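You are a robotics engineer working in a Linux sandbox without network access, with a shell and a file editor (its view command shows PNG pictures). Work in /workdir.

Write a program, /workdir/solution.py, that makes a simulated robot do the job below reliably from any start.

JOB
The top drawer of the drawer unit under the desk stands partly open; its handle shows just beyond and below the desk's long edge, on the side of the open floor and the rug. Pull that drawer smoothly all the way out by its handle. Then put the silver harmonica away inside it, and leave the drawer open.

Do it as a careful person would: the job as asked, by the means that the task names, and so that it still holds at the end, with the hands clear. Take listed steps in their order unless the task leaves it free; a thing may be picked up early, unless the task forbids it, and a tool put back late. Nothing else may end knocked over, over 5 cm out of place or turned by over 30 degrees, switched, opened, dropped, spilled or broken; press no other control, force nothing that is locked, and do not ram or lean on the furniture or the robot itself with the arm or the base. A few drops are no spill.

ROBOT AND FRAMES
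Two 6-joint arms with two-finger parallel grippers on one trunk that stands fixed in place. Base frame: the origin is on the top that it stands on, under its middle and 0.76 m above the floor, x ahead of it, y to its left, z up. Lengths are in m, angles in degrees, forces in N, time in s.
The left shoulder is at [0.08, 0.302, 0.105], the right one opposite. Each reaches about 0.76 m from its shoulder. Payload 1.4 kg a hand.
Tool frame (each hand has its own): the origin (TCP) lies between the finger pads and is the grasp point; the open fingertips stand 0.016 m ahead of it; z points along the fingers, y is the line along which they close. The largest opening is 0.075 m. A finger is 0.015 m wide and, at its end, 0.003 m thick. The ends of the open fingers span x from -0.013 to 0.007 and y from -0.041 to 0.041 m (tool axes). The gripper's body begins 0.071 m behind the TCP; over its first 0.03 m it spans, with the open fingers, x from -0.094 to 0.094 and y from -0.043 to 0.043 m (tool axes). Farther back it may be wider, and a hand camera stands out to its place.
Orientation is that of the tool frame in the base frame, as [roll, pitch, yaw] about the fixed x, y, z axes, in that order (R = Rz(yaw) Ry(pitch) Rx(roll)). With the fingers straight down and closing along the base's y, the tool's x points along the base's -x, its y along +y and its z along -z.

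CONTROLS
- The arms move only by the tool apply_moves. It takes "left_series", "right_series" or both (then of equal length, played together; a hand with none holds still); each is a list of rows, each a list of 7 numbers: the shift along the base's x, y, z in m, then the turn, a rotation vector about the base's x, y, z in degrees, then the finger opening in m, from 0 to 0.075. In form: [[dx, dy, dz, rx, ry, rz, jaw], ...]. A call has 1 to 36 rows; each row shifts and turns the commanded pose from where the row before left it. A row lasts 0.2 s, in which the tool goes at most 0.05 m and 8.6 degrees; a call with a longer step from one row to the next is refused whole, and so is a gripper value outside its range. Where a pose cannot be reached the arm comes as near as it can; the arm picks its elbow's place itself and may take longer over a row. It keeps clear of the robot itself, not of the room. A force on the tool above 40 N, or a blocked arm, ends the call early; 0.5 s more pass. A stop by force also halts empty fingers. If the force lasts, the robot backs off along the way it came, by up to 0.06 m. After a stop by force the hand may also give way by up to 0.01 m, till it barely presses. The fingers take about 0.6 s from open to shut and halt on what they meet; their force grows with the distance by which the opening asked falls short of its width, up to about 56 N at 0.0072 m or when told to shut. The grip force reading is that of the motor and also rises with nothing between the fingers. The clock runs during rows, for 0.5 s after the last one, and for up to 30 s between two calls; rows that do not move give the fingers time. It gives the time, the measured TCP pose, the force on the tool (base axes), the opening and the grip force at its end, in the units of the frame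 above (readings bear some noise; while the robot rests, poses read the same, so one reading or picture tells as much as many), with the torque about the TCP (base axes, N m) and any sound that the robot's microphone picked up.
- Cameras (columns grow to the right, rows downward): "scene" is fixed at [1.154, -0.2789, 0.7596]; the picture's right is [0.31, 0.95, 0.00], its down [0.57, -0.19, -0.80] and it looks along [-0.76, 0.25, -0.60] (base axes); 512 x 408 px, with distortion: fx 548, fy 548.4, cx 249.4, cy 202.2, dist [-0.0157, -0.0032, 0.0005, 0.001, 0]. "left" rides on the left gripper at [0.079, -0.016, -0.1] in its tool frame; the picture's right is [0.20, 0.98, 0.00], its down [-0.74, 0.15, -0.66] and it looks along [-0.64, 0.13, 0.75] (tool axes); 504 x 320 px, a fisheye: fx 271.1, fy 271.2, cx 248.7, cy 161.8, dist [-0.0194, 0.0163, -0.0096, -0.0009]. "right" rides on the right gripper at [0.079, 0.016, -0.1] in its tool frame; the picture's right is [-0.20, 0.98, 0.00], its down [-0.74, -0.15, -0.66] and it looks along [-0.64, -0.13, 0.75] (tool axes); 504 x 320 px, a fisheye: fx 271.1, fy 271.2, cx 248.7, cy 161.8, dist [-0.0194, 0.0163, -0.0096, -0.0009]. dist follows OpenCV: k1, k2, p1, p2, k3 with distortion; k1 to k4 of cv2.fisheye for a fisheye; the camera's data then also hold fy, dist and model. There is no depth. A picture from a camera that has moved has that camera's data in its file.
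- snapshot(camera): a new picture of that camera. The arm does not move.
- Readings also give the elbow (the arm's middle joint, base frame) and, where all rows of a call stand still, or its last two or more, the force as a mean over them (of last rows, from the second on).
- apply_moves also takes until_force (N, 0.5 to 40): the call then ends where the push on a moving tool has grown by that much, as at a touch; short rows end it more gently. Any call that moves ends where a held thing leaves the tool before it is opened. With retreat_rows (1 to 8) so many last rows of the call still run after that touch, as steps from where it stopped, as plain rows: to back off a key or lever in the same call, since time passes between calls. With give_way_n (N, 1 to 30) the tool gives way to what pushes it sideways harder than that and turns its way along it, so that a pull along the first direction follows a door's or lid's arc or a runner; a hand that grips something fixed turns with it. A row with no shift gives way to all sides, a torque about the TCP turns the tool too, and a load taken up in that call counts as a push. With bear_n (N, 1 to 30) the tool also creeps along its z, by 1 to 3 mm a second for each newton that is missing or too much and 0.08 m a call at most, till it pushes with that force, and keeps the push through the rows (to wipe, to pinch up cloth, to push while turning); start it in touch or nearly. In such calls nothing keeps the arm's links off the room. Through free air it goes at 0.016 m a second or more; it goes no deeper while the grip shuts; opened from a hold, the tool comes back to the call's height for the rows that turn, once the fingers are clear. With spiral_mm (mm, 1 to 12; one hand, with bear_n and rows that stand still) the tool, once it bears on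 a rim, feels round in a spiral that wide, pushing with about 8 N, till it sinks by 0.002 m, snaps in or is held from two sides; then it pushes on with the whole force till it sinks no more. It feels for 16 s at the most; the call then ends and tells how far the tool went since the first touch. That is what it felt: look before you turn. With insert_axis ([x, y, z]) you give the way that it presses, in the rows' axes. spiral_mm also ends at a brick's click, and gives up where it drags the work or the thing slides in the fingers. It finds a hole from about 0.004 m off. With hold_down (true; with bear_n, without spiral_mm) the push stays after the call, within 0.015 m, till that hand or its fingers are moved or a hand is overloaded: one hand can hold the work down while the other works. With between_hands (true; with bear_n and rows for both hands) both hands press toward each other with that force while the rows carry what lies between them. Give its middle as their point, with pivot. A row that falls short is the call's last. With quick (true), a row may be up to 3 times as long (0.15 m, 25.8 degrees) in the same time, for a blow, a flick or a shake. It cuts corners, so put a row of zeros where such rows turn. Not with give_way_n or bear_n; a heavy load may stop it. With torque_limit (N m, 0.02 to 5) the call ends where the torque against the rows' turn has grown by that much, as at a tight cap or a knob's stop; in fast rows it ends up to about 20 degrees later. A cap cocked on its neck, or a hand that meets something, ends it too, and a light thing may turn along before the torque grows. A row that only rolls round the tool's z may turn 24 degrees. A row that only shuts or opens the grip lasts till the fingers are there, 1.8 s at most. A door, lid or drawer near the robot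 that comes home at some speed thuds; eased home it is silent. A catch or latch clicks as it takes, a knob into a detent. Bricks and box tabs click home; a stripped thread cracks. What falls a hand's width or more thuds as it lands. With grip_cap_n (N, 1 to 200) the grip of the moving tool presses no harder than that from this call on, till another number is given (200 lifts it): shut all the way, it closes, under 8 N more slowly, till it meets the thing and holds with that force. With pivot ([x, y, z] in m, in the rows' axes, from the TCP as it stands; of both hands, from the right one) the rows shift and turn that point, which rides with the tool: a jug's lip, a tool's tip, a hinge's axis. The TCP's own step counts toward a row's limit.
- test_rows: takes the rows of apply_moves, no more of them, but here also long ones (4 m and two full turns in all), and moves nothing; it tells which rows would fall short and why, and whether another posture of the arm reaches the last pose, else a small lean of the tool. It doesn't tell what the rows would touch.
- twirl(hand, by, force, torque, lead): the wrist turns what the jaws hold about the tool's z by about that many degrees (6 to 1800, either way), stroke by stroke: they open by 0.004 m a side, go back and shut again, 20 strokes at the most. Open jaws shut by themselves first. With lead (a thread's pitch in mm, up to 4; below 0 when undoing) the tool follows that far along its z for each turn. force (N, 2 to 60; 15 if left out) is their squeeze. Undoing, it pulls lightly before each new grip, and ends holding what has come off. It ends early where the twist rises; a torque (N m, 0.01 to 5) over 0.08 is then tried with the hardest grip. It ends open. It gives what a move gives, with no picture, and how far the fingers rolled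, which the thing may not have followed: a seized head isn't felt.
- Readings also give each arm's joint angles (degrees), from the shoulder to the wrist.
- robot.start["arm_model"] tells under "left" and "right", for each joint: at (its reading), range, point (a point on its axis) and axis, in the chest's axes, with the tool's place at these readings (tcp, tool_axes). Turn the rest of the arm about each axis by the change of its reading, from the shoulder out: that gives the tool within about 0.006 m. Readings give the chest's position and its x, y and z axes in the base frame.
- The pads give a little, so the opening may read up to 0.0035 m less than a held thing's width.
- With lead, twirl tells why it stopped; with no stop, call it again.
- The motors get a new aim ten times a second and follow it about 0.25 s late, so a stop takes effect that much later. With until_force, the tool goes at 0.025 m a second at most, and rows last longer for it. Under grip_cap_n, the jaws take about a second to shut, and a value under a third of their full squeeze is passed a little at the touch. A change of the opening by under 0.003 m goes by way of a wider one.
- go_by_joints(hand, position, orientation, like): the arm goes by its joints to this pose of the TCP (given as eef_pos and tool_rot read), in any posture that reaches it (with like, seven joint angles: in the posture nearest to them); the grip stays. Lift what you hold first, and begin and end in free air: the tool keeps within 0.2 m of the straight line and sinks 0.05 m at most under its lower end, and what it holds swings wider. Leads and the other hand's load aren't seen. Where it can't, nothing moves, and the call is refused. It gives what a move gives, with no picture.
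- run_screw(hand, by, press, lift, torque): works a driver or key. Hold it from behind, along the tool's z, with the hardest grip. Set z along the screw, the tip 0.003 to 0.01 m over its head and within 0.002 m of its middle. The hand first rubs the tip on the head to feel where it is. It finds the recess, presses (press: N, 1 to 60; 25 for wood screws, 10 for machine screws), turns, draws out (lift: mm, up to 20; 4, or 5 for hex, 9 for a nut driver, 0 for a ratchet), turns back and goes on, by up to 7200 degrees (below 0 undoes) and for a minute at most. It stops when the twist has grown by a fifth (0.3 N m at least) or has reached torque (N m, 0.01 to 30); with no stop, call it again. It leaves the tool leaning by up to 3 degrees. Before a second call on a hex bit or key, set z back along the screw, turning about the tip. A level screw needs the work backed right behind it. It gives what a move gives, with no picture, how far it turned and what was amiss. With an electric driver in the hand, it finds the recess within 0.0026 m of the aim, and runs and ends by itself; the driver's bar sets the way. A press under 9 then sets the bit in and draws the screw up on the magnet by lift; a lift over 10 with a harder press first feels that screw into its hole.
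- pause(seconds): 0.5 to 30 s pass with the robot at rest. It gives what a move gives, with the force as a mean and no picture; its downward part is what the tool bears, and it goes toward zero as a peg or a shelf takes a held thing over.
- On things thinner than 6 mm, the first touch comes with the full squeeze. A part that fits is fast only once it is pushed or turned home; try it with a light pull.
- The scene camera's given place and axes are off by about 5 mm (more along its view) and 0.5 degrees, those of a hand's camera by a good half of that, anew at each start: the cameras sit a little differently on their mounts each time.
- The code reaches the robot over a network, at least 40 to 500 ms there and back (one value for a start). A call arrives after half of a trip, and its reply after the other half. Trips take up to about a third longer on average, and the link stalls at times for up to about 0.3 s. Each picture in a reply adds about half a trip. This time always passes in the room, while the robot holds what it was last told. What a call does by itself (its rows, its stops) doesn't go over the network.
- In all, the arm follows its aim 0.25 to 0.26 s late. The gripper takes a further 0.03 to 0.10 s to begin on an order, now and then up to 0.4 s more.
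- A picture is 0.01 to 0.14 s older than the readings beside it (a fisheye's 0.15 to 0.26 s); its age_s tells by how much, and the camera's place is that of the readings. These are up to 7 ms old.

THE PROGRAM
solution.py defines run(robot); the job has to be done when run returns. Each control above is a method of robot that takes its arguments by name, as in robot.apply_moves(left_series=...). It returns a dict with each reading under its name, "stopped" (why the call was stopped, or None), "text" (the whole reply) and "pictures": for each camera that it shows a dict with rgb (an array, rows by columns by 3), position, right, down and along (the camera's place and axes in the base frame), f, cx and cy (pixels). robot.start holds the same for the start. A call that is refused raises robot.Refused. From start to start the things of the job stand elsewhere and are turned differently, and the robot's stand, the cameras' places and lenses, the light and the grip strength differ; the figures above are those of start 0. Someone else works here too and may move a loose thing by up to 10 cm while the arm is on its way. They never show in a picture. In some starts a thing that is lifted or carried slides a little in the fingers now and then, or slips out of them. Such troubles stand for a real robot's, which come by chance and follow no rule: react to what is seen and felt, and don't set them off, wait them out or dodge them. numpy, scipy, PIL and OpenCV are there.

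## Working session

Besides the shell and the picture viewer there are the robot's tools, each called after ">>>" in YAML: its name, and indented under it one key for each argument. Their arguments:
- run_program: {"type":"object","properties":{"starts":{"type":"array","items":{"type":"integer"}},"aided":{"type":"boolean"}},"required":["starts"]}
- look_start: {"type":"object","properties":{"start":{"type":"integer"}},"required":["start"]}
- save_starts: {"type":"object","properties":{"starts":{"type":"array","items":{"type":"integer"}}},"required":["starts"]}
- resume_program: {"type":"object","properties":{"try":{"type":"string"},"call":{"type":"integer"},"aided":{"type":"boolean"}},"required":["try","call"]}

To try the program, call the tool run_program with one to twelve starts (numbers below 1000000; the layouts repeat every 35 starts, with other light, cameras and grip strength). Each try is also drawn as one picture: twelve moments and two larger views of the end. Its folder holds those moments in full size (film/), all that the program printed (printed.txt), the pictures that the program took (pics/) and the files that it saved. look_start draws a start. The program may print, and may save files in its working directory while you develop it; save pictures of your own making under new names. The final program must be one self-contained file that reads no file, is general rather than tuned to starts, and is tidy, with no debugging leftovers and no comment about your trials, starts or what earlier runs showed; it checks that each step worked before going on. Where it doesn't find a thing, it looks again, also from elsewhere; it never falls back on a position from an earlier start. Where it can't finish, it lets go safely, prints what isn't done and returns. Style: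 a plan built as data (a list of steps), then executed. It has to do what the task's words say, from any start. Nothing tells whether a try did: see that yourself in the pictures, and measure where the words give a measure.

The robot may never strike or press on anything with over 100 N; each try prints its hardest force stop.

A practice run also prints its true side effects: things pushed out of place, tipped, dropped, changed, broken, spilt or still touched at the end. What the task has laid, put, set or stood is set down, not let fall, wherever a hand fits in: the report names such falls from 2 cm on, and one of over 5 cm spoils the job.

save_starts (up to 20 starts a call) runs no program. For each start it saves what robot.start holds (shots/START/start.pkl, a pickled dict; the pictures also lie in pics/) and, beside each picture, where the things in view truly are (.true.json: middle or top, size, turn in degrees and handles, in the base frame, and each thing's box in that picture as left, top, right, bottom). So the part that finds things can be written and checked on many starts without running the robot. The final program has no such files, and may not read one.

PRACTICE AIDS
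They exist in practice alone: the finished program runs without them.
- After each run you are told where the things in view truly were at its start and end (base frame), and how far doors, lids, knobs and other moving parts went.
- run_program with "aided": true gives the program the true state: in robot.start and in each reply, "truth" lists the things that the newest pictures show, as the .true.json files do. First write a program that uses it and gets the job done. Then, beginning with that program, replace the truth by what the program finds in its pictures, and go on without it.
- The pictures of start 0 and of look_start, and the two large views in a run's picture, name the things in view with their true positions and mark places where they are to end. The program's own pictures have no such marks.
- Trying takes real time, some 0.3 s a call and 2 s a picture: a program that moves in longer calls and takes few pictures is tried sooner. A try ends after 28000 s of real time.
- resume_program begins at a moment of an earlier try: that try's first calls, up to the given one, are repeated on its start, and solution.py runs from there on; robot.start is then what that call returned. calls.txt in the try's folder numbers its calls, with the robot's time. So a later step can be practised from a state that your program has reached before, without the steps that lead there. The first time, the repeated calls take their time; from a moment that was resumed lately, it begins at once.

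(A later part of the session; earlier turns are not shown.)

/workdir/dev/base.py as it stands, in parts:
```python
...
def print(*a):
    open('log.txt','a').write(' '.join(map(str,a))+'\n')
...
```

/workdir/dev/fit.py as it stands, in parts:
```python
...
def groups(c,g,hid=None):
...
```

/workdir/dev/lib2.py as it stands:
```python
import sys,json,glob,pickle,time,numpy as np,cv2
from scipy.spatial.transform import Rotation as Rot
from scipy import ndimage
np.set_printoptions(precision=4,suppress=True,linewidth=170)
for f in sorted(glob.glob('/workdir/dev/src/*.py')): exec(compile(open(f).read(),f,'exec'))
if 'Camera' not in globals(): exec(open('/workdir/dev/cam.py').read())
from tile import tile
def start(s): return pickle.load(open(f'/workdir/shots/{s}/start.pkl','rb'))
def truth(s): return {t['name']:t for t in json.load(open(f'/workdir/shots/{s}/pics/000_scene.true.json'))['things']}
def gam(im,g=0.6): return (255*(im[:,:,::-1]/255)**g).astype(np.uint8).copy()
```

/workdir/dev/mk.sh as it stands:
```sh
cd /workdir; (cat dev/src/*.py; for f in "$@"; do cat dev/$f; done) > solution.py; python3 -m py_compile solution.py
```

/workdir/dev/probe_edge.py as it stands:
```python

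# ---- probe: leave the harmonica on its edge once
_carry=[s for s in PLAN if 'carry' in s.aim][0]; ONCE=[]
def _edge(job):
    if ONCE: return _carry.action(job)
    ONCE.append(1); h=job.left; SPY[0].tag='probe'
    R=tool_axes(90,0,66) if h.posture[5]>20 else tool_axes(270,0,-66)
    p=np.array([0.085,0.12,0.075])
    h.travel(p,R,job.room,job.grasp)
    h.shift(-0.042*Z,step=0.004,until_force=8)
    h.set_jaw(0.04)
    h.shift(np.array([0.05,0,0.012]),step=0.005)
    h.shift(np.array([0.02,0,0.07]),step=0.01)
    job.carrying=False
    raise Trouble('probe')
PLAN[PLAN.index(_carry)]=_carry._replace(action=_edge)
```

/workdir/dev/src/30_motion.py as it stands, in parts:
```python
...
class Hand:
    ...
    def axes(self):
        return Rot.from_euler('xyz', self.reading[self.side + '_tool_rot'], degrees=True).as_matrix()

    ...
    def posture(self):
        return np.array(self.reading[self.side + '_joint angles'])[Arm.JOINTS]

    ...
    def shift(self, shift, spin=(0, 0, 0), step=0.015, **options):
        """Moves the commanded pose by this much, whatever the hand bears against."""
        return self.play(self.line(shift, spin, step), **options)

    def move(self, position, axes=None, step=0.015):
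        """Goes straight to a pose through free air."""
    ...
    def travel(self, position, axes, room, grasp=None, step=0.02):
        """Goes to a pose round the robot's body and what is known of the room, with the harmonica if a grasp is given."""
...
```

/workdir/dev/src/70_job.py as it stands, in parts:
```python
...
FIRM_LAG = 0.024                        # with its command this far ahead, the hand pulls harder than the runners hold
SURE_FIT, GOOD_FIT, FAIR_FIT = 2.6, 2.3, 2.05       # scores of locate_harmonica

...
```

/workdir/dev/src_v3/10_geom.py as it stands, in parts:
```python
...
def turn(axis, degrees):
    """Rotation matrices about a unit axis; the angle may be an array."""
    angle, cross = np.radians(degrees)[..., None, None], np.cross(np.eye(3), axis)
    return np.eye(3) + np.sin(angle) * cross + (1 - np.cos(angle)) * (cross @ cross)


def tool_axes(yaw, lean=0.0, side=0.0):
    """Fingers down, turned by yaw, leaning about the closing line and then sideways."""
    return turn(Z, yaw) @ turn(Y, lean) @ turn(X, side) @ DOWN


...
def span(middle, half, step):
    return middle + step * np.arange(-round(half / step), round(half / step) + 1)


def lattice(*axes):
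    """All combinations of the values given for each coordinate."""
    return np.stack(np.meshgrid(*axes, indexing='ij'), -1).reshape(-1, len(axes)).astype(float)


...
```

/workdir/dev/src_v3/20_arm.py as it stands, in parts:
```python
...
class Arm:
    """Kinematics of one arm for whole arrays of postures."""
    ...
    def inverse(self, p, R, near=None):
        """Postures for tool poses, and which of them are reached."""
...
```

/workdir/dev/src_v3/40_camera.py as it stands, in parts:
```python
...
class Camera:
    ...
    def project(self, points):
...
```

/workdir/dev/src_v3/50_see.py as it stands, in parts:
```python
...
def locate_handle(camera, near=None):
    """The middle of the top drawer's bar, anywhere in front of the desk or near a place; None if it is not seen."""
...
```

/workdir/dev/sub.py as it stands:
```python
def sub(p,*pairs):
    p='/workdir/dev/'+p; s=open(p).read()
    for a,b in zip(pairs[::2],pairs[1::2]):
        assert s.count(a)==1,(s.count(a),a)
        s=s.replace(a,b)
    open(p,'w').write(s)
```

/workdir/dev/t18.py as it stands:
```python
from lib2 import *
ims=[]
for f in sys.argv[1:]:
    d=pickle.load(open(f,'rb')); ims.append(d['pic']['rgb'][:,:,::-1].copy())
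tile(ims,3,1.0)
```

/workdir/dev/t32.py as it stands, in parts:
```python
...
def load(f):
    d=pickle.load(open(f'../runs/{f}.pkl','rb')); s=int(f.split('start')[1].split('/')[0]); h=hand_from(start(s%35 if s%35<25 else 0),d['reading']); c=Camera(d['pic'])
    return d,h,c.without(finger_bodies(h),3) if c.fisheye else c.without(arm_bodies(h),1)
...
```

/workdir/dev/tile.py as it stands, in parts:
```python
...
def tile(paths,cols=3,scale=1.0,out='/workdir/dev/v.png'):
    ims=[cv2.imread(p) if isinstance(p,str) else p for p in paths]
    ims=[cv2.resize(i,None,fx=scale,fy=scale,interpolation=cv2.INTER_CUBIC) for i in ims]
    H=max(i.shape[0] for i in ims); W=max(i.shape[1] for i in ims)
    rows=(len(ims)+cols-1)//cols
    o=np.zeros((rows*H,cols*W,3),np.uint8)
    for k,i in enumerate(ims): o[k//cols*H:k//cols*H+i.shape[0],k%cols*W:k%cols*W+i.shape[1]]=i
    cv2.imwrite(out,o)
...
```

View /workdir/dev/v.png

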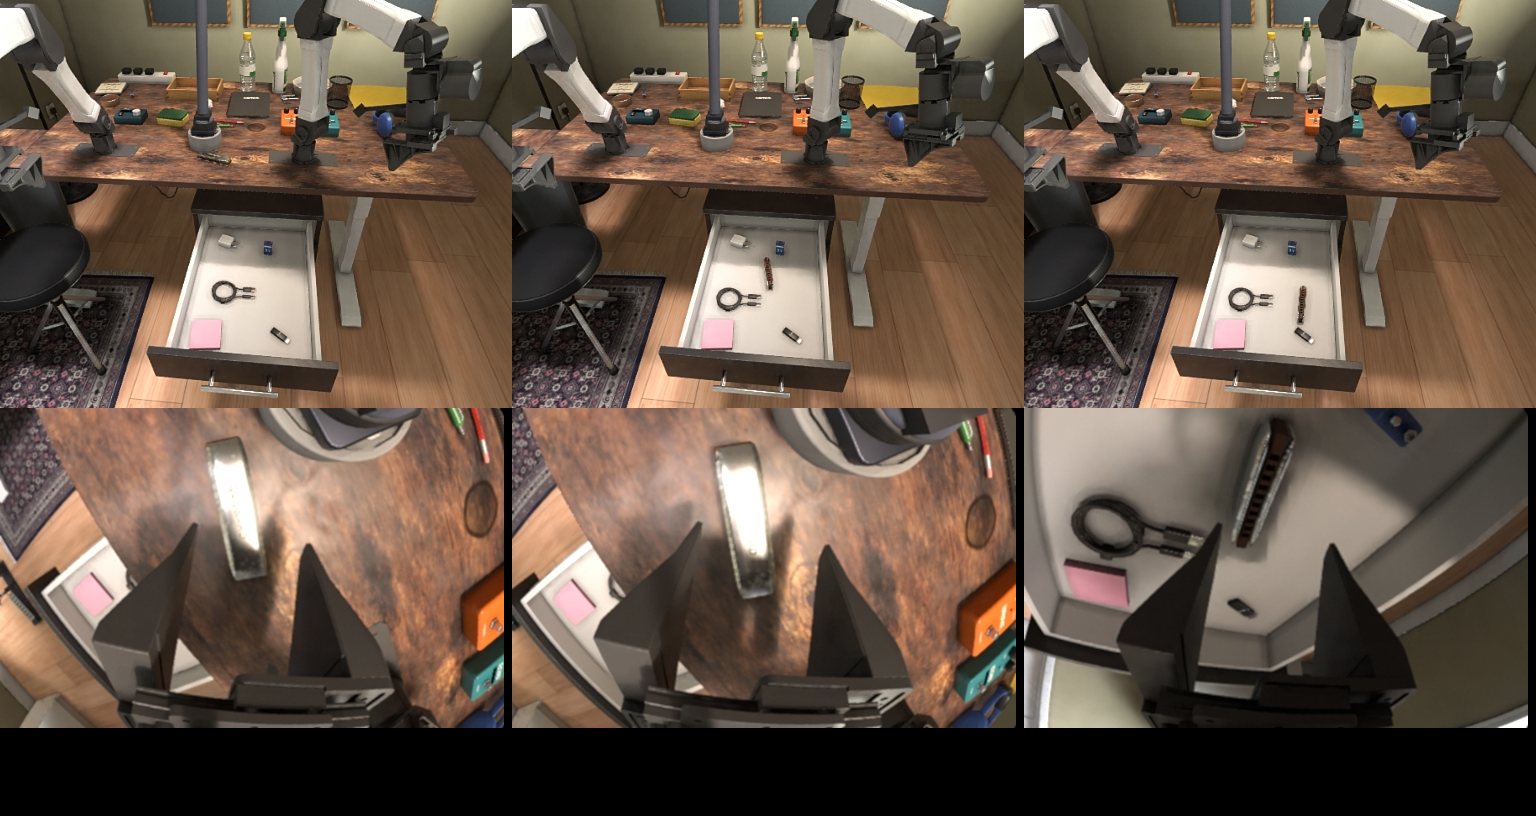

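```bash
cd /workdir; cat > dev/t50.py <<'E'
import glob,re
T=[];F=[];ST=[];SF=[]
for d in sorted(glob.glob('runs/0[2-9][0-9]_*/')):
    if int(d[5:8])<21: continue
    try: L=open(d+'log.txt').read().split('\n')
    except: continue
    for l in L:
        m=re.search(r'locate_harmonica (\w+) (\d+) z (\S+) err \[\s*(-?\d+)\s+(-?\d+)\] (-?\d+) sc (\S+)',l)
        if not m: continue
        cam,n,z,ex,ey,ea,sc=m.groups(); e=(int(ex)**2+int(ey)**2)**.5; ok=e<55 and abs(int(ea))<20
        if cam=='fish': (T if ok else F).append((float(sc),d[5:-1],n,round(e),ea))
        elif float(z)>-0.1: (ST if ok else SF).append((float(sc),d[5:-1],n,round(e),ea))
print(len(T),sorted(T)[:10]); print(sorted(F)[::-1][:12]); print(len(ST),sorted(ST)[:10]); print(sorted(SF)[::-1][:30:3])
E
python3 dev/t50.py
```

```text
146 [(1.17, '021_start24', '172', 8, '1'), (1.19, '021_start24', '128', 7, '1'), (1.23, '021_start15', '43', 39, '4'), (1.23, '021_start24', '130', 7, '0'), (1.25, '021_start24', '123', 9, '1'), (1.26, '021_start24', '46', 9, '1'), (1.28, '021_start24', '174', 6, '1'), (1.29, '021_start24', '70', 16, '1'), (1.32, '021_start24', '79', 8, '0'), (1.38, '021_start24', '99', 17, '-2')]
[(2.24, '022_start1', '159', 635, '38'), (2.2, '022_start1', '74', 633, '38'), (2.18, '022_start1', '108', 643, '38'), (2.17, '022_start1', '193', 632, '38'), (2.16, '022_start1', '210', 631, '37'), (2.15, '022_start1', '142', 631, '37'), (2.14, '022_start1', '91', 646, '37'), (2.13, '022_start1', '227', 633, '38'), (2.13, '022_start1', '125', 635, '38'), (2.12, '022_start1', '244', 647, '37'), (2.12, '022_start1', '176', 643, '37'), (1.9, '022_start1', '71', 623, '53')]
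72 [(1.23, '021_start7', '63', 8, '1'), (1.31, '021_start7', '63', 5, '7'), (1.34, '021_start24', '65', 8, '0'), (1.34, '021_start24', '65', 8, '0'), (1.35, '021_start15', '38', 4, '-1'), (1.36, '021_start7', '43', 8, '4'), (1.39, '021_start24', '162', 7, '0'), (1.4, '021_start24', '162', 7, '0'), (1.44, '021_start5', '38', 4, '-1'), (1.47, '021_start6', '41', 9, '-2')]
[(1.71, '026_start92', '66', 465, '77'), (1.59, '022_start1', '218', 595, '38'), (1.58, '022_start1', '184', 595, '38'), (1.54, '022_start1', '235', 596, '38'), (1.53, '022_start1', '167', 596, '38'), (1.53, '022_start1', '150', 601, '38'), (1.52, '022_start1', '116', 596, '38'), (1.51, '022_start1', '201', 596, '38'), (1.34, '022_start18', '79', 428, '28')]
```

```bash
cd /workdir; sed -i 's/<21: continue/<22: continue/' dev/t50.py; sed -i 's/print(sorted(F)\[::-1\]\[:12\])/print([f for f in sorted(F)[::-1] if f[0]<2.0][:14])/' dev/t50.py; python3 dev/t50.py; cat dev/ds.py | head -50; cat dev/fit2.py | head -70
```

```text
114 [(1.46, '022_start22', '44', 43, '2'), (1.56, '022_start18', '45', 39, '-5'), (1.68, '023_start10', '52', 34, '-2'), (2.14, '026_start92', '44', 6, '0'), (2.27, '026_start92', '52', 7, '1'), (2.3, '026_start92', '49', 7, '2'), (2.31, '026_start92', '71', 14, '7'), (2.36, '022_start18', '88', 11, '2'), (2.36, '026_start92', '78', 4, '3'), (2.37, '026_start92', '75', 5, '1')]
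[(1.9, '022_start1', '71', 623, '53'), (1.9, '022_start1', '119', 660, '-64'), (1.89, '022_start1', '88', 594, '44'), (1.88, '022_start1', '105', 593, '44'), (1.87, '022_start1', '241', 622, '51'), (1.87, '022_start1', '156', 623, '53'), (1.85, '022_start1', '207', 594, '44'), (1.85, '022_start1', '173', 595, '44'), (1.85, '022_start1', '145', 425, '31'), (1.84, '022_start1', '190', 595, '44'), (1.84, '022_start1', '139', 593, '44'), (1.83, '022_start1', '224', 595, '42'), (1.83, '022_start1', '122', 594, '44'), (1.82, '022_start1', '204', 658, '-68')]
56 [(2.17, '024_start44', '106', 5, '4'), (2.21, '023_start10', '58', 9, '1'), (2.22, '025_start35', '40', 13, '3'), (2.24, '025_start44', '57', 7, '0'), (2.24, '026_start92', '39', 12, '-19'), (2.25, '022_start22', '49', 0, '1'), (2.27, '024_start44', '106', 9, '5'), (2.3, '023_start3', '40', 4, '5'), (2.31, '024_start44', '77', 5, '4'), (2.31, '025_start41', '39', 4, '-3')]
[(1.71, '026_start92', '66', 465, '77'), (1.59, '022_start1', '218', 595, '38'), (1.58, '022_start1', '184', 595, '38'), (1.54, '022_start1', '235', 596, '38'), (1.53, '022_start1', '167', 596, '38'), (1.53, '022_start1', '150', 601, '38'), (1.52, '022_start1', '116', 596, '38'), (1.51, '022_start1', '201', 596, '38'), (1.34, '022_start18', '79', 428, '28')]
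# labelled hand-camera looks
from t32 import *
import os
def flatcues(c,g):
    top=HARMONICA[2]-0.003; light=c.visible(np.log(c.colours().mean(0))); u=c.visible(g)
    return [Cue(u, lattice(span(0, 0.045, 0.009), (-0.009, 0, 0.009), top), 1.0),
            Cue(u, np.stack([outline(0.006, top), outline(0.006, 0)]), -0.8, np.fmin),
            Cue(light, np.stack([outline(-0.003, top), outline(0.003, top)]), 1.5, contrast),
            Cue(light, np.stack([outline(-0.003, top)[-10:], outline(0.003, top)[-10:]]), 0.3, contrast)]
if __name__=='__main__':
  lab=pickle.load(open('lab.pk','rb')) if os.path.exists('lab.pk') else {}
  for f in sorted(glob.glob('../runs/0*/s*_left.pkl')):
    f=f[8:-4]
    if f in lab or f[:3] in('015',): continue
    try: d,h,c=load(f)
    except Exception as e: continue
    H=d['truth'].get('harmonica')
    if not H or 'harmonica' not in d.get('seen',['harmonica']) or abs(H['centre'][2]-0.011)>0.0012 or h.width<0.045 or d['tag'] not in('hover','pick','find_harmonica','find','survey'): continue
    near=np.array(H['centre'])*[1,1,0]
    if np.isfinite(c.sample(c.visible(np.ones(c.hidden.shape)),near+lattice(span(0,0.05,0.01),0,0.018)@turn(Z,H['yaw']).T)).mean()<0.35: continue
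    if any(k.split('/')[0]==f.split('/')[0] and np.linalg.norm(v['cam']-c.position)<0.012 and np.linalg.norm(v['near']-near)<0.004 for k,v in lab.items()): continue
    cues=flatcues(c,greyish(c.without(fixed_bodies(h.arm),5),DESK))
    pose,sc=best_pose(lambda t:evidence(c,cues,t,0.4),lattice(span(near[0],0.03,0.004),span(near[1],0.03,0.004),0,H['yaw']+np.array([-6,0,6])),(0.004,0.004,3))
    lab[f]=dict(pose=pose,near=near,yaw=H['yaw'],cam=c.position)
  pickle.dump(lab,open('lab.pk','wb')); print(len(lab))
  ims=[]
  for i,(f,v) in list(enumerate(lab.items()))[int(sys.argv[1]):int(sys.argv[2])]:
    d,h,c=load(f); im=gam(c.rgb,0.7); draw(im,c,Lie(v['pose'][:3],v['pose'][3])); u,w=c.project(v['pose'][:3]).astype(int); u=np.clip(u,90,414); w=np.clip(w,90,230)
    im=cv2.resize(im[w-90:w+90,u-90:u+90],(140,140),interpolation=cv2.INTER_AREA); cv2.putText(im,str(i),(2,135),0,0.45,(0,255,255),1); ims.append(im)
  tile(ims,10)
import pickle,numpy as np,sys
from scipy.optimize import minimize
from scipy.special import logsumexp
np.set_printoptions(precision=2,suppress=True,linewidth=170)
NAMES='in bot s6 e6 r15 sC eC oC inD outD alC inC endin sC2 br'.split()
W0=np.array([1,.3,-.56,-.24,-.5,.7,.3,-.5,0,0,0,0,0,0,0])
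data=pickle.load(open('fitdata.pk','rb'))
def report(w):
    for kind in (False,True):
        D=[d for d in data if d[0].startswith('scene')==kind]
        t=np.array([(F@w)[o<1.2].max() for f,P,F,o in D]); n=np.array([(F@w)[o>2.5].max() for f,P,F,o in D]); fa=np.array([(F@w)[o>9].max() for f,P,F,o in D])
        print(' scene' if kind else ' hand ','true',np.percentile(t,[0,5,50]),'far',np.percentile(fa,[50,95,100]),'margin near',np.percentile(t-n,[0,5,50]),'far',np.percentile(t-fa,[0,5,50]))
def train(use,lam=0.02):
    def loss(v):
        w=np.zeros(15); w[use]=v[:-1]; T=0.08; L=0; g=np.zeros(16)
        for f,P,F,o in data:
            s=F@w; pos=o<1.2; neg=o>2.0; m=0.05*np.minimum(o,9)
            a=np.r_[(s+m)[neg],v[-1]+0.25]/T; b=s[pos]/T; la,lb=logsumexp(a),logsumexp(b); x=la-lb; L+=T*np.logaddexp(0,x); k=1/(1+np.exp(-x)); pa=np.exp(a-la)
            g[:15]+=k*(pa[:-1]@F[neg]-np.exp(b-lb)@F[pos]); g[15]+=k*pa[-1]
            far=o>9; a=(s[far]+0.25-v[-1])/T; la=logsumexp(a); L+=T*np.logaddexp(0,la); k=1/(1+np.exp(-la)); g[:15]+=k*np.exp(a-la)@F[far]; g[15]-=k
        n=len(data); return L/n+lam*(w@w),np.r_[g[:15][use]/n+2*lam*w[use],g[15]/n]
    r=minimize(loss,np.r_[W0[use],1],jac=True,method='L-BFGS-B'); w=np.zeros(15); w[use]=r.x[:-1]; return w,r.x[-1],r.fun
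if __name__=='__main__':
  report(W0)
  for drop in sys.argv[1:]:
    use=[i for i,n in enumerate(NAMES) if n not in drop.split(',')]; w,t,L=train(use); print({n:round(float(x),2) for n,x in zip(NAMES,w) if x},round(t,2),round(L,3)); report(w)
```

```bash
cd /workdir/dev; python3 - <<'E'
from sub import sub
sub('src/70_job.py',"2.6, 2.3, 2.05       #","2.6, 2.3, 1.9        #")
sub('probe_edge.py',"""    R=tool_axes(90,0,66) if h.posture[5]>20 else tool_axes(270,0,-66)
    p=np.array([0.085,0.12,0.075])
    h.travel(p,R,job.room,job.grasp)
    h.shift(-0.042*Z,step=0.004,until_force=8)
""","""    yaw,sg=(90,1) if h.posture[5]>20 else (270,-1)
    p=np.array([0.07,0.12,0.06])
    h.travel(p,tool_axes(yaw,0,sg*50),job.room,job.grasp)
    h.move(p-0.018*Z,tool_axes(yaw,0,sg*66),step=0.006)
    h.shift(-0.012*Z,step=0.004,until_force=8)
""","h.shift(np.array([0.05,0,0.012]),step=0.005)","h.shift(np.array([0.05,0,0.012]),(0,-10,0),step=0.005)","h.shift(np.array([0.02,0,0.07]),step=0.01)","h.shift(np.array([0.02,0,0.07]),(0,-35,0),step=0.01)")
E
cat > t49.py <<'E'
from t30 import *
s=0; st=start(s); A=Arm(st,'left')
for yaw,sg in ((90,1),(270,-1)):
  p=np.array([0.07,0.12,0.06]); R=tool_axes(yaw,0,sg*66)
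  for P,Q in ((p,tool_axes(yaw,0,sg*50)),(p-0.018*Z,R),(p-0.03*Z,R),(p+[0.05,0,-0.018],turn(Y,-10)@R),(p+[0.07,0,0.052],turn(Y,-45)@R)):
    q,ok=A.inverse(P,Q); print(yaw,ok,q.round(0),Q[:,2].round(2))
E
python3 t49.py; sh mk.sh devrun.py spy.py probe_edge.py
```

```text
90 False [ 45.   3. 136.  81.  57. 122.] [-0.77  0.   -0.64]
90 True [ 40.  23. 134.  83.  54. 109.] [-0.91  0.   -0.41]
90 True [ 40.  26. 134.  80.  54. 109.] [-0.91  0.   -0.41]
90 True [ 34.  20. 126.  84.  62. 111.] [-0.83  0.   -0.56]
90 False [ 44. -12. 122.  86.  76. 132.] [-0.36  0.   -0.93]
270 True [ 58.  15. 120.  77.  49. -44.] [-0.77  0.   -0.64]
270 True [ 54.  31. 117.  84.  42. -61.] [-0.91  0.   -0.41]
270 True [ 54.  33. 118.  82.  42. -61.] [-0.91  0.   -0.41]
270 True [ 49.  29. 111.  85.  52. -58.] [-0.83  0.   -0.56]
270 True [ 58.   2. 109.  81.  72. -34.] [-0.36  0.   -0.93]
```

```bash
cd /workdir/dev; sed -i 's/yaw,sg=(90,1) if h.posture\[5\]>20 else (270,-1)/yaw,sg=270,-1/' probe_edge.py; sh mk.sh devrun.py spy.py probe_edge.py
```

```text
(no output)
```

>>> run_program:
  starts: [79,83,84]
  aided: true

```text
start 79: the program ran to its end; ended at 223 s after 117 calls; force stops 0; side effects: none; picture: runs/027_start79/film.png
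truly, at the start (base frame, m): top pedestal drawer middle [0.137, 0.12, -0.257], slid to 0.21 (shut 0.0, open 0.455); harmonica middle [0.11, 0.131, 0.011], turned 122.0 degrees; top pedestal drawer inside top [0.077, 0.12, -0.27], turned 90.0 degrees; forward arrow key middle [0.485, -0.714, 0.009], slid to -0.0 (shut 0.0, open 0.002); down arrow key middle [0.503, -0.713, 0.009], slid to -0.0 (shut 0.0, open 0.002); back arrow key middle [0.521, -0.711, 0.009], slid to -0.0 (shut 0.0, open 0.002)
truly, at the end (base frame, m): top pedestal drawer middle [0.382, 0.12, -0.257], slid to 0.455 (shut 0.0, open 0.455); harmonica middle [0.372, 0.198, -0.259], turned 165.0 degrees; top pedestal drawer inside top [0.322, 0.12, -0.27], turned 90.0 degrees; wireless headphones middle [-0.165, 0.57, 0.037], turned 100.0 degrees; echo pedal middle [-0.13, 0.335, 0.018], turned 90.0 degrees; forward arrow key middle [0.485, -0.714, 0.009], slid to -0.0 (shut 0.0, open 0.002); down arrow key middle [0.503, -0.713, 0.009], slid to -0.0 (shut 0.0, open 0.002); back arrow key middle [0.521, -0.711, 0.009], slid to -0.0 (shut 0.0, open 0.002)
truly, parts that move: top pedestal drawer slides from 0 (shut) to 455 (open) mm: 210 at the start, 210 to 455 on the way, 455 at the end; forward arrow key slides from 0 (shut) to 2 (open) mm: -0 at the start, -0 to -0 on the way, -0 at the end; down arrow key slides from 0 (shut) to 2 (open) mm: -0 at the start, -0 to -0 on the way, -0 at the end; back arrow key slides from 0 (shut) to 2 (open) mm: -0 at the start, -0 to -0 on the way, -0 at the end; drive gain knob turns from 0 (shut) to 270 (open) degrees: 135 at the start, 135 to 135 on the way, 135 at the end; drive tone knob turns from 0 (shut) to 270 (open) degrees: 135 at the start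, 135 to 135 on the way, 135 at the end
Could not carry the harmonica into the drawer: probe.
Could not carry the harmonica into the drawer: the left arm was stopped (stopped in row 12 (left hand): the held thing left the tool; the commanded pose is now the measured one).
Done: the drawer is all the way out and the harmonica lies in it.

start 83: the program ran to its end; ended at 227 s after 132 calls; force stops 0; side effects: none; picture: runs/027_start83/film.png
truly, at the start (base frame, m): top pedestal drawer middle [0.087, 0.12, -0.257], slid to 0.21 (shut 0.0, open 0.455); harmonica middle [0.114, 0.165, 0.011], turned 26.0 degrees; top pedestal drawer inside top [0.027, 0.12, -0.27], turned 90.0 degrees; forward arrow key middle [0.435, -0.714, 0.009], slid to -0.0 (shut 0.0, open 0.002); down arrow key middle [0.453, -0.713, 0.009], slid to -0.0 (shut 0.0, open 0.002); back arrow key middle [0.471, -0.711, 0.009], slid to -0.0 (shut 0.0, open 0.002); menu key middle [0.49, -0.71, 0.009], slid to -0.0 (shut 0.0, open 0.002); second alt key middle [0.51, -0.708, 0.009], slid to -0.0 (shut 0.0, open 0.002)
truly, at the end (base frame, m): top pedestal drawer middle [0.332, 0.12, -0.257], slid to 0.455 (shut 0.0, open 0.455); harmonica middle [0.398, 0.115, -0.259], turned -59.0 degrees; top pedestal drawer inside top [0.272, 0.12, -0.27], turned 90.0 degrees; forward arrow key middle [0.435, -0.714, 0.009], slid to -0.0 (shut 0.0, open 0.002); down arrow key middle [0.453, -0.713, 0.009], slid to -0.0 (shut 0.0, open 0.002); back arrow key middle [0.471, -0.711, 0.009], slid to -0.0 (shut 0.0, open 0.002); menu key middle [0.49, -0.71, 0.009], slid to -0.0 (shut 0.0, open 0.002); second alt key middle [0.51, -0.708, 0.009], slid to -0.0 (shut 0.0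, open 0.002); wireless headphones middle [-0.215, 0.57, 0.037], turned 100.0 degrees
truly, parts that move: top pedestal drawer slides from 0 (shut) to 455 (open) mm: 210 at the start, 209.1 to 455 on the way, 455 at the end; forward arrow key slides from 0 (shut) to 2 (open) mm: -0 at the start, -0 to -0 on the way, -0 at the end; down arrow key slides from 0 (shut) to 2 (open) mm: -0 at the start, -0 to -0 on the way, -0 at the end; back arrow key slides from 0 (shut) to 2 (open) mm: -0 at the start, -0 to -0 on the way, -0 at the end; menu key slides from 0 (shut) to 2 (open) mm: -0 at the start, -0 to -0 on the way, -0 at the end; second alt key slides from 0 (shut) to 2 (open) mm: -0 at the start, -0 to -0 on the way, -0 at the end; drive gain knob turns from 0 (shut) to 270 (open) degrees: 135 at the start, 135 to 135 on the way, 135 at the end; echo time knob turns from 0 (shut) to 270 (open) degrees: 135 at the start, 135 to 135 on the way, 135 at the end
Could not hook a finger behind the handle: the handle is not where it was expected.
Could not hook a finger behind the handle: the handle is not where it was expected.
Could not carry the harmonica into the drawer: probe.
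Done: the drawer is all the way out and the harmonica lies in it.

start 84: the program ran to its end; ended at 139 s after 87 calls; force stops 0; side effects: none; picture: runs/027_start84/film.png
truly, at the start (base frame, m): top pedestal drawer middle [0.087, 0.22, -0.257], slid to 0.21 (shut 0.0, open 0.455); harmonica middle [0.098, 0.16, 0.011], turned 16.0 degrees; top pedestal drawer inside top [0.027, 0.22, -0.27], turned 90.0 degrees; forward arrow key middle [0.435, -0.614, 0.009], slid to -0.0 (shut 0.0, open 0.002); down arrow key middle [0.453, -0.613, 0.009], slid to -0.0 (shut 0.0, open 0.002); back arrow key middle [0.471, -0.611, 0.009], slid to -0.0 (shut 0.0, open 0.002); menu key middle [0.49, -0.61, 0.009], slid to -0.0 (shut 0.0, open 0.002); second alt key middle [0.51, -0.608, 0.009], slid to -0.0 (shut 0.0, open 0.002); second shift key middle [0.443, -0.632, 0.01], slid to -0.0 (shut 0.0, open 0.002); up arrow key middle [0.468, -0.63, 0.01], slid to -0.0 (shut 0.0, open 0.002); slash key middle [0.487, -0.628, 0.01], slid to -0.0 (shut 0.0, open 0.002); full stop key middle [0.505, -0.627, 0.01], slid to -0.0 (shut 0.0, open 0.002); comma key middle [0.523, -0.626, 0.01], slid to -0.0 (shut 0.0, open 0.002); space key middle [0.57, -0.604, 0.009], slid to -0.0 (shut 0.0, open 0.002); computer mouse middle [0.303, -0.643, 0.023], turned -172.0 degrees; enter key middle [0.449, -0.65, 0.012], slid to -0.0 (shut 0.0, open 0.002)
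truly, at the end (base frame, m): top pedestal drawer middle [0.315, 0.22, -0.257], slid to 0.4378 (shut 0.0, open 0.455); harmonica middle [0.098, 0.16, 0.011], turned 16.0 degrees; top pedestal drawer inside top [0.255, 0.22, -0.27], turned 90.0 degrees; forward arrow key middle [0.435, -0.614, 0.009], slid to -0.0 (shut 0.0, open 0.002); down arrow key middle [0.453, -0.613, 0.009], slid to -0.0 (shut 0.0, open 0.002); back arrow key middle [0.471, -0.611, 0.009], slid to -0.0 (shut 0.0, open 0.002); menu key middle [0.49, -0.61, 0.009], slid to -0.0 (shut 0.0, open 0.002); second alt key middle [0.51, -0.608, 0.009], slid to -0.0 (shut 0.0, open 0.002); second shift key middle [0.443, -0.632, 0.01], slid to -0.0 (shut 0.0, open 0.002); up arrow key middle [0.468, -0.63, 0.01], slid to -0.0 (shut 0.0, open 0.002); slash key middle [0.487, -0.628, 0.01], slid to -0.0 (shut 0.0, open 0.002); full stop key middle [0.505, -0.627, 0.01], slid to -0.0 (shut 0.0, open 0.002); comma key middle [0.523, -0.626, 0.01], slid to -0.0 (shut 0.0, open 0.002); space key middle [0.57, -0.604, 0.009], slid to -0.0 (shut 0.0, open 0.002); computer mouse middle [0.303, -0.643, 0.023], turned -172.0 degrees; enter key middle [0.449, -0.65, 0.012], slid to -0.0 (shut 0.0, open 0.002)
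truly, parts that move: top pedestal drawer slides from 0 (shut) to 455 (open) mm: 210 at the start, 210 to 437.8 on the way, 437.8 at the end; forward arrow key slides from 0 (shut) to 2 (open) mm: -0 at the start, -0 to -0 on the way, -0 at the end; down arrow key slides from 0 (shut) to 2 (open) mm: -0 at the start, -0 to -0 on the way, -0 at the end; back arrow key slides from 0 (shut) to 2 (open) mm: -0 at the start, -0 to -0 on the way, -0 at the end; menu key slides from 0 (shut) to 2 (open) mm: -0 at the start, -0 to -0 on the way, -0 at the end; second alt key slides from 0 (shut) to 2 (open) mm: -0 at the start, -0 to -0 on the way, -0 at the end; second shift key slides from 0 (shut) to 2 (open) mm: -0 at the start, -0 to -0 on the way, -0 at the end; up arrow key slides from 0 (shut) to 2 (open) mm: -0 at the start, -0 to -0 on the way, -0 at the end
Could not hook a finger behind the handle: the hand did not get all the way down.
Could not hook a finger behind the handle: the hand did not get all the way down.
Could not hook a finger behind the handle: the hand did not get all the way down.
Could not hook a finger behind the handle: the hand did not get all the way down.
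Could not hook a finger behind the handle: the hand did not get all the way down.
Not done: the drawer is not all the way out.
Not done: the harmonica has not been set down in the drawer.
```

```bash
cd /workdir; head -42 runs/027_start84/log.txt | cut -c1-150; sed -n 1,30p runs/027_start84/moves.txt | sed 's/ T=\[[^]]*\]//' | cut -c1-230
```

```text
make_room 0 0.0
find_handle 0 0.0
   locate_handle scene 1 [3 2] 1.64 0.328
grip_handle 1 0.0
   locate_handle fish 5 [14 -2] 1.9 0.328
   locate_handle fish 7 [ 9 -2] 1.7 0.328
   locate_handle fish 9 [7 2] 1.56 0.328
pull_drawer 11 17.6
   draw 230 True [175.7, 0.1, -87.7]
hook_handle 14 33.5
   locate_handle fish 18 [19  8] 1.94 0.551
   locate_handle fish 20 [18 11] 1.94 0.551
   locate_handle fish 22 [16 14] 1.87 0.551
TROUBLE the hand did not get all the way down
make_room 27 53.0
find_handle 27 53.0
   locate_handle scene 28 [5 5] 1.81 0.551
hook_handle 28 53.0
   locate_handle fish 32 [21  6] 1.95 0.551
   locate_handle fish 34 [18 10] 1.96 0.551
   locate_handle fish 36 [ 20 -22] 1.78 0.551
TROUBLE the hand did not get all the way down
make_room 41 72.4
find_handle 41 72.4
   locate_handle scene 42 [6 6] 1.81 0.552
hook_handle 42 72.4
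   locate_handle fish 46 [21  7] 1.97 0.552
   locate_handle fish 48 [19 11] 1.95 0.552
   locate_handle fish 50 [17 12] 1.91 0.552
TROUBLE the hand did not get all the way down
make_room 55 91.9
find_handle 55 91.9
   locate_handle scene 56 [6 5] 1.78 0.554
hook_handle 56 91.9
   locate_handle fish 60 [21  8] 1.95 0.554
   locate_handle fish 63 [20 12] 1.95 0.554
   locate_handle fish 65 [17 12] 1.89 0.554
TROUBLE the hand did not get all the way down
make_room 70 112.9
find_handle 70 112.9
   locate_handle scene 71 [5 5] 1.83 0.555
hook_handle 71 112.9
2 grip_handle left t=2.3 n=3 d=[0. 0. 0.] p=[0.2932, 0.4304, 0.1765] F=[0.7, -0.1, -0.3] w=0.0338 g=0.1 r=[179.7, 0.8, -179.7] q=[-25.2, 7.8, 0.0, 84.4, 87.0, 90.0, -24.9] 
4 grip_handle left t=6.7 n=16 d=[ 0.0528 -0.1808 -0.3115] p=[0.344, 0.2493, -0.1337] F=[1.0, 0.0, 0.0] w=0.0338 g=0.1 r=[172.1, -0.2, -90.2] q=[1.2, 37.2, 0.0, 123.5, 27.2, 89.7, 90.9] 
6 grip_handle left t=9.5 n=7 d=[ 0.0064 -0.0033 -0.0509] p=[0.3501, 0.2453, -0.185] F=[-0.1, 0.7, 1.2] w=0.0338 g=0.1 r=[171.8, 0.1, -89.9] q=[2.0, 48.2, 0.0, 120.3, 19.6, 89.8, 92.0] 
8 grip_handle left t=11.9 n=5 d=[-0.0087  0.0007 -0.0293] p=[0.3429, 0.2457, -0.2143] F=[0.4, -0.2, 1.3] w=0.0338 g=0.0 r=[172.2, 0.0, -89.8] q=[1.9, 53.5, 0.0, 120.9, 13.3, 89.8, 92.0] 
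10 grip_handle left t=15.0 n=8 d=[-0.0068  0.0003 -0.0247] p=[0.3362, 0.247, -0.2388] F=[0.4, 0.1, 2.0] w=0.0338 g=0.1 r=[172.2, 0.1, -89.7] q=[1.7, 58.4, 0.0, 120.7, 8.8, 89.8, 92.0] 
11 grip_handle left t=17.6 n=3 d=[0. 0. 0.] p=[0.3311, 0.2472, -0.2392] F=[-3.6, -0.5, 2.6] w=0.0122 g=18.0 r=[170.7, 0.1, -88.9] q=[1.6, 58.7, 0.0, 120.5, 10.1, 89.7, 92.7] 
12 pull_drawer left t=29.0 n=34 d=[0.248 0.    0.   ] p=[0.5616, 0.2482, -0.2357] F=[8.1, 0.1, -8.4] w=0.012 g=18.2 r=[175.7, 0.1, -87.7] q=[0.8, 91.4, 0.0, 34.3, 58.6, 89.9, 93.1] stopped in row 34 (left hand): the force on the t
13 pull_drawer left t=30.5 n=3 d=[0. 0. 0.] p=[0.5671, 0.2483, -0.2292] F=[-8.3, 0.9, 2.1] w=0.0202 g=0.8 r=[176.6, 0.0, -88.7] q=[0.8, 91.6, 0.0, 32.4, 59.5, 89.9, 92.2] 
14 pull_drawer left t=33.5 n=11 d=[0.     0.     0.0852] p=[0.5757, 0.2486, -0.1462] F=[1.6, -0.4, -1.9] w=0.0199 g=0.2 r=[178.4, -0.1, -88.7] q=[0.8, 77.9, 0.0, 41.1, 62.6, 89.9, 92.1] 
16 hook_handle left t=35.9 n=6 d=[-0.067  -0.0026  0.0089] p=[0.5077, 0.2452, -0.1334] F=[4.1, -0.2, -2.2] w=0.0199 g=0.1 r=[-170.2, 0.0, -89.7] q=[1.5, 49.9, 0.0, 96.8, 23.6, 90.3, 91.8] 
17 hook_handle left t=37.7 n=3 d=[0. 0. 0.] p=[0.5061, 0.2448, -0.1348] F=[-0.2, 0.9, -1.6] w=0.0695 g=0.1 r=[-170.4, 0.1, -89.7] q=[1.6, 50.0, 0.0, 97.0, 23.4, 90.4, 91.8] 
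19 hook_handle left t=40.3 n=6 d=[ 0.0068  0.0108 -0.0274] p=[0.5142, 0.2557, -0.1609] F=[-3.9, -0.7, 2.0] w=0.0695 g=0.0 r=[-169.9, 0.2, -89.7] q=[0.1, 54.8, 0.0, 94.8, 20.2, 90.3, 90.4] 
21 hook_handle left t=42.8 n=5 d=[-0.0025 -0.0001 -0.0263] p=[0.5111, 0.2566, -0.187] F=[-0.7, -0.5, 1.4] w=0.0695 g=0.0 r=[-169.7, 0.0, -89.8] q=[-0.1, 58.7, 0.0, 95.0, 16.0, 90.0, 90.1] 
23 hook_handle left t=46.7 n=20 d=[-0.0012 -0.001  -0.0632] p=[0.5103, 0.2548, -0.2218] F=[0.4, -0.1, -0.1] w=0.0695 g=0.1 r=[-170.0, -0.1, -90.2] q=[0.1, 64.8, 0.0, 92.5, 12.7, 89.8, 89.9] stopped in row 12 (left hand): the force
24 hook_handle left t=48.0 n=12 d=[-0.0004  0.0008 -0.0284] p=[0.5114, 0.2548, -0.2218] F=[-2.9, 0.3, 1.6] w=0.0695 g=0.1 r=[-170.3, -0.2, -90.3] q=[0.1, 65.0, 0.0, 91.8, 13.5, 89.8, 89.9] stopped in row 3 (left hand): the force o
26 trouble left t=50.0 n=3 d=[0. 0. 0.] p=[0.5114, 0.2543, -0.2217] F=[2.2, 1.4, 1.0] w=0.0694 g=0.0 r=[-170.2, -0.2, -90.3] q=[0.2, 64.9, 0.0, 91.9, 13.3, 89.8, 89.9] 
27 trouble left t=53.0 n=11 d=[0.     0.     0.0883] p=[0.5126, 0.2563, -0.1351] F=[3.1, -0.1, -2.1] w=0.0695 g=0.1 r=[-169.8, -0.2, -90.1] q=[-0.1, 50.7, 0.0, 95.6, 23.4, 89.8, 89.8] 
30 hook_handle left t=55.6 n=3 d=[-0.0139 -0.0031 -0.0027] p=[0.4975, 0.253, -0.1371] F=[4.1, 0.9, -1.3] w=0.0695 g=0.0 r=[-170.2, -0.2, -90.5] q=[0.3, 49.0, 0.0, 99.9, 21.4, 89.8, 89.9] 
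31 hook_handle left t=57.0 n=3 d=[0. 0. 0.] p=[0.4973, 0.2528, -0.1372] F=[2.7, 1.4, -1.1] w=0.0695 g=0.1 r=[-170.2, -0.2, -90.5] q=[0.3, 48.9, 0.0, 100.0, 21.3, 89.8, 89.8] 
33 hook_handle left t=59.7 n=6 d=[ 0.0173  0.0016 -0.025 ] p=[0.5148, 0.2545, -0.16] F=[-4.6, 0.8, 2.6] w=0.0695 g=0.0 r=[-169.9, 0.2, -89.8] q=[0.3, 54.9, 0.0, 94.5, 20.5, 90.3, 90.4] 
35 hook_handle left t=62.1 n=5 d=[-0.0026 -0.0001 -0.0272] p=[0.5108, 0.2545, -0.1877] F=[-2.5, -0.2, 3.2] w=0.0695 g=0.0 r=[-170.1, 0.2, -89.8] q=[0.3, 58.9, 0.0, 94.6, 16.6, 90.3, 90.4] 
37 hook_handle left t=66.0 n=20 d=[ 0.0026 -0.0001 -0.0625] p=[0.5126, 0.2534, -0.2209] F=[0.7, 0.2, -1.7] w=0.0695 g=0.2 r=[-170.3, 0.1, -89.9] q=[0.4, 65.0, 0.0, 91.4, 13.9, 90.2, 90.4] stopped in row 12 (left hand): the force o
38 hook_handle left t=67.4 n=12 d=[ 0.0008  0.001  -0.0293] p=[0.5129, 0.2545, -0.2214] F=[1.1, 0.4, -0.2] w=0.0695 g=0.1 r=[-170.4, 0.1, -89.9] q=[0.2, 65.1, 0.0, 91.3, 14.1, 90.1, 90.3] stopped in row 3 (left hand): the force on
40 trouble left t=69.4 n=3 d=[0. 0. 0.] p=[0.5128, 0.2545, -0.2215] F=[1.4, -0.2, -0.1] w=0.0695 g=0.0 r=[-170.5, 0.1, -89.9] q=[0.2, 65.1, 0.0, 91.3, 14.0, 90.1, 90.3] 
41 trouble left t=72.4 n=11 d=[0.     0.     0.0844] p=[0.5131, 0.2545, -0.1382] F=[5.7, 0.4, -2.8] w=0.0695 g=0.1 r=[-170.0, 0.1, -89.9] q=[0.2, 51.4, 0.0, 95.2, 23.5, 90.1, 90.3] 
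44 hook_handle left t=75.0 n=3 d=[-0.0118 -0.001   0.0013] p=[0.5, 0.2534, -0.1372] F=[2.9, 0.6, -2.7] w=0.0695 g=0.1 r=[-170.3, 0.0, -90.1] q=[0.3, 49.4, 0.0, 99.1, 21.8, 90.0, 90.3] 
45 hook_handle left t=76.5 n=3 d=[0. 0. 0.] p=[0.4999, 0.2534, -0.1372] F=[3.6, 1.0, -2.0] w=0.0695 g=0.0 r=[-170.3, 0.0, -90.1] q=[0.3, 49.4, 0.0, 99.1, 21.8, 90.0, 90.3] 
47 hook_handle left t=79.0 n=5 d=[ 0.0159  0.0016 -0.025 ] p=[0.5174, 0.2551, -0.1601] F=[-3.8, -0.2, 2.6] w=0.0695 g=0.1 r=[-169.8, 0.0, -89.8] q=[0.1, 55.3, 0.0, 93.7, 20.8, 90.0, 90.3] 
49 hook_handle left t=81.4 n=5 d=[-0.004  -0.0001 -0.0271] p=[0.5135, 0.2541, -0.1864] F=[0.4, -0.2, 1.8] w=0.0695 g=0.1 r=[-169.8, 0.0, -90.0] q=[0.3, 59.0, 0.0, 93.9, 16.9, 90.0, 90.3] 
51 hook_handle left t=85.2 n=20 d=[-0.0019  0.0009 -0.0638] p=[0.5115, 0.2548, -0.2225] F=[1.8, 0.1, -1.8] w=0.0695 g=0.0 r=[-170.2, -0.5, -90.2] q=[0.0, 65.2, 0.0, 91.8, 13.2, 89.5, 89.9] stopped in row 12 (left hand): the force 
```

```bash
cd /workdir; head -40 runs/027_start83/log.txt | cut -c1-150; ls runs/027_start84/*.pkl | head -20 | xargs -n1 basename | tr '\n' ' '
```

```text
make_room 0 0.0
find_handle 0 0.0
   locate_handle scene 1 [-1  7] 1.42 0.328
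grip_handle 1 0.0
   locate_handle fish 5 [-9  6] 1.45 0.328
   locate_handle fish 7 [-7  4] 1.38 0.328
   locate_handle fish 9 [-6  4] 1.3 0.328
pull_drawer 11 14.1
   draw 221 False [-179.7, -0.6, -91.7]
hook_handle 15 30.8
   locate_handle fish 19 [-12  -2] 1.26 0.548
   locate_handle fish 21 [-14 -21] 1.01 0.548
   locate_handle fish 23 None 0.88 0.548
TROUBLE the handle is not where it was expected
make_room 26 41.3
find_handle 26 41.3
   locate_handle scene 27 [-1  6] 1.52 0.548
hook_handle 27 41.3
   locate_handle fish 31 [-12   0] 1.26 0.548
   locate_handle fish 33 [-14 -11] 1.07 0.548
   locate_handle fish 35 None 0.89 0.548
TROUBLE the handle is not where it was expected
make_room 38 51.8
find_handle 38 51.8
   locate_handle scene 39 [-1  6] 1.52 0.548
hook_handle 39 51.8
   locate_handle fish 43 [-11   0] 1.25 0.548
   locate_handle fish 45 [-14  -8] 1.02 0.548
   locate_handle fish 47 [-14 -15] 0.91 0.548
   touch_down [ 9 -3  2]
ease_to_stop 50 65.9
   draw 41 True [-173.9, 0.3, -90.6]
   draw 9 True [-169.9, -0.3, -90.8]
   draw 1 True [-172.1, 0.1, -90.9]
   locate_handle scene 57 [-1  4] 1.45 0.573
   locate_handle fish 60 [-10   0] 1.34 0.573
look_into_drawer 60 81.4
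   locate_handle scene 63 [-1  6] 1.57 0.573
find_harmonica 63 86.5
   locate_harmonica scene 66 z 0.0 err [6 1] -3 sc 2.37 [0.114, 0.165, 0.011] 26.0
s001_scene.pkl s005_left.pkl s007_left.pkl s009_left.pkl s018_left.pkl s020_left.pkl s022_left.pkl s025_left.pkl s028_scene.pkl s032_left.pkl s034_left.pkl s036_left.pkl s039_left.pkl s042_scene.pkl s046_left.pkl s048_left.pkl s050_left.pkl s053_left.pkl s056_scene.pkl s060_left.pkl 
```

```bash
cd /workdir/dev; A=../runs/027_start84; B=../runs/027_start83; python3 t18.py $A/s018_left.pkl $A/s022_left.pkl $A/s025_left.pkl $B/s019_left.pkl $B/s021_left.pkl $B/s023_left.pkl
```

```text
(no output)
```

View /workdir/dev/v.png

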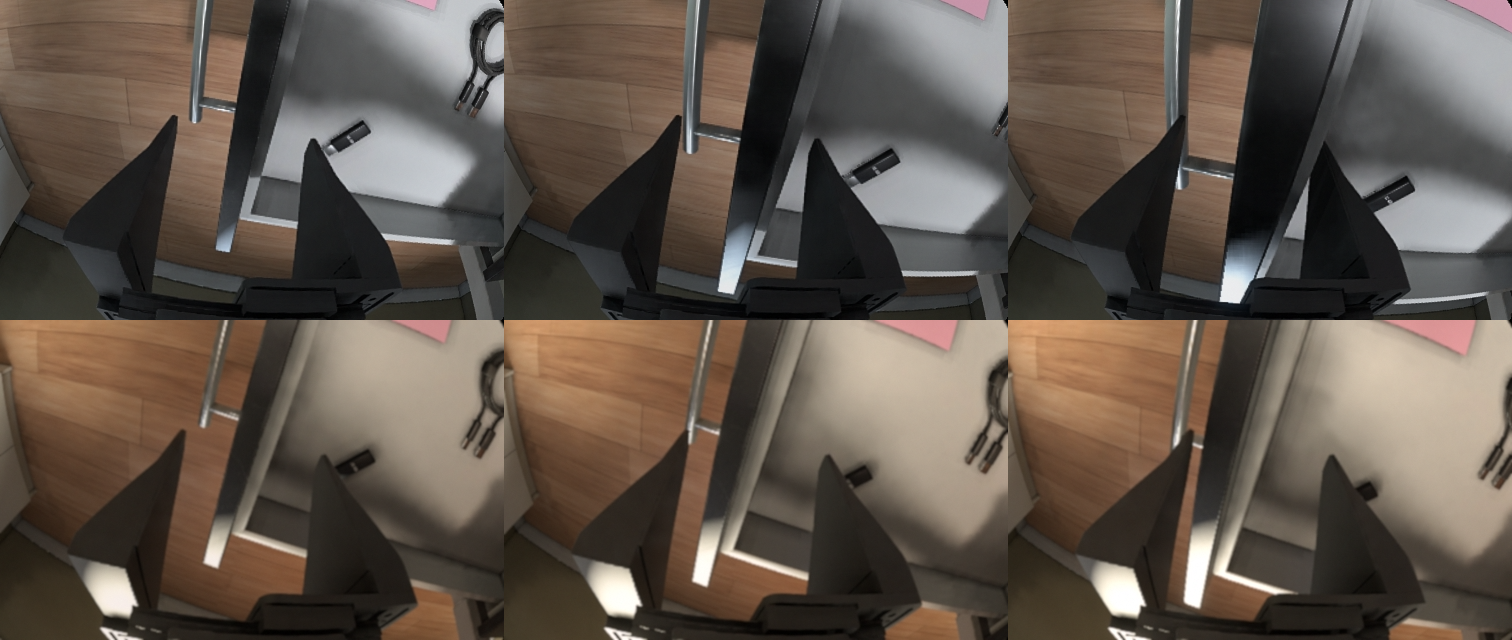

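```bash
cd /workdir/dev; cat t32.py | head -20; cat > t51.py <<'E'
from t32 import *
ims=[]
for f in ['027_start84/s018_left','027_start84/s022_left','027_start84/s025_left','027_start83/s019_left','027_start83/s023_left','027_start83/s047_left']:
    d,h,c=load(f); T=np.array(d['truth']['top pedestal drawer']['handles'][0])
    H=locate_handle(c,T+[0.005,0,0])
    tips=h.position+lattice((0.007,-0.013),(-h.width/2,h.width/2),0.016)@h.axes.T
    im=cv2.resize(gam(c.rgb,0.7),None,fx=2,fy=2)
    for u in c.project(tips): cv2.circle(im,tuple(int(x) for x in 2*u+0.5),3,(0,0,255),1)
    if H is not None:
        print(f,'bar-outer tip',(1000*(H-tips[0])).round(1),'err',(1000*(H-T)).round(1))
        for x,z,col in ((0,0,(0,255,0)),(-0.037,0.055,(255,255,0)),(-0.053,0.055,(255,255,0)),(-0.068,0.05,(255,0,255)),(-0.037,-0.04,(0,255,255))):
            for u in c.project(H+lattice(x,span(0,0.08 if z==0 else 0.2,0.01),z)): cv2.circle(im,tuple(int(x) for x in 2*u+0.5),1,col,-1)
    ims.append(im[:600,240:760])
tile(ims,3,1.0)
E
python3 t51.py
```

```text
from t21 import *
from t24 import show,draw
def load(f):
    d=pickle.load(open(f'../runs/{f}.pkl','rb')); s=int(f.split('start')[1].split('/')[0]); h=hand_from(start(s%35 if s%35<25 else 0),d['reading']); c=Camera(d['pic'])
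    return d,h,c.without(finger_bodies(h),3) if c.fisheye else c.without(arm_bodies(h),1)
DESK=lattice(np.arange(-0.16,0.153,0.008), span(0.14,0.24,0.008),0)
if __name__=='__main__':
  ims=[]
  for f,f0 in (('017_start9/s089_scene','017_start9/s057_scene'),('014_start0/s080_scene','014_start0/s058_scene'),('017_start9/s107_scene','017_start9/s089_scene')):
    d,h,c=load(f); c0=load(f0)[2]; u,v=c.project(d['truth']['harmonica']['centre']).astype(int)
    for im in (gam(c.rgb,0.8),show(greyish(c,DESK)),show(changed(c,c0))): ims.append(cv2.resize(im[v-40:v+40,u-63:u+63],None,fx=3,fy=3,interpolation=cv2.INTER_CUBIC))
  for f in ('017_start9/s093_left','014_start0/s075_left','014_start0/s083_left'):
    d,h,c=load(f); g=greyish(c.without(fixed_bodies(h.arm),5),DESK)
    for im in (gam(c.rgb,0.8),show(c.visible(g)),show(sharp(c,np.array([d['truth']['harmonica']['centre']])))): ims.append(im[:240,63:441])
  ims=[ims[i] for k in range(3) for i in (3*k,3*k+1,3*k+2)]+ims[9:]
  tile(ims,3)
027_start84/s018_left bar-outer tip [ 27.3 -10.8 -99.2] err [19.4  7.2  0. ]
027_start84/s022_left bar-outer tip [ 18.6 -16.5 -47.5] err [15.8 13.2  0. ]
027_start84/s025_left bar-outer tip [ 23.3 -68.4 -12.3] err [ 20.6 -40.8   0. ]
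027_start83/s019_left bar-outer tip [ 10.4 -29.3 -97.4] err [-11.8  -2.4   0. ]
```

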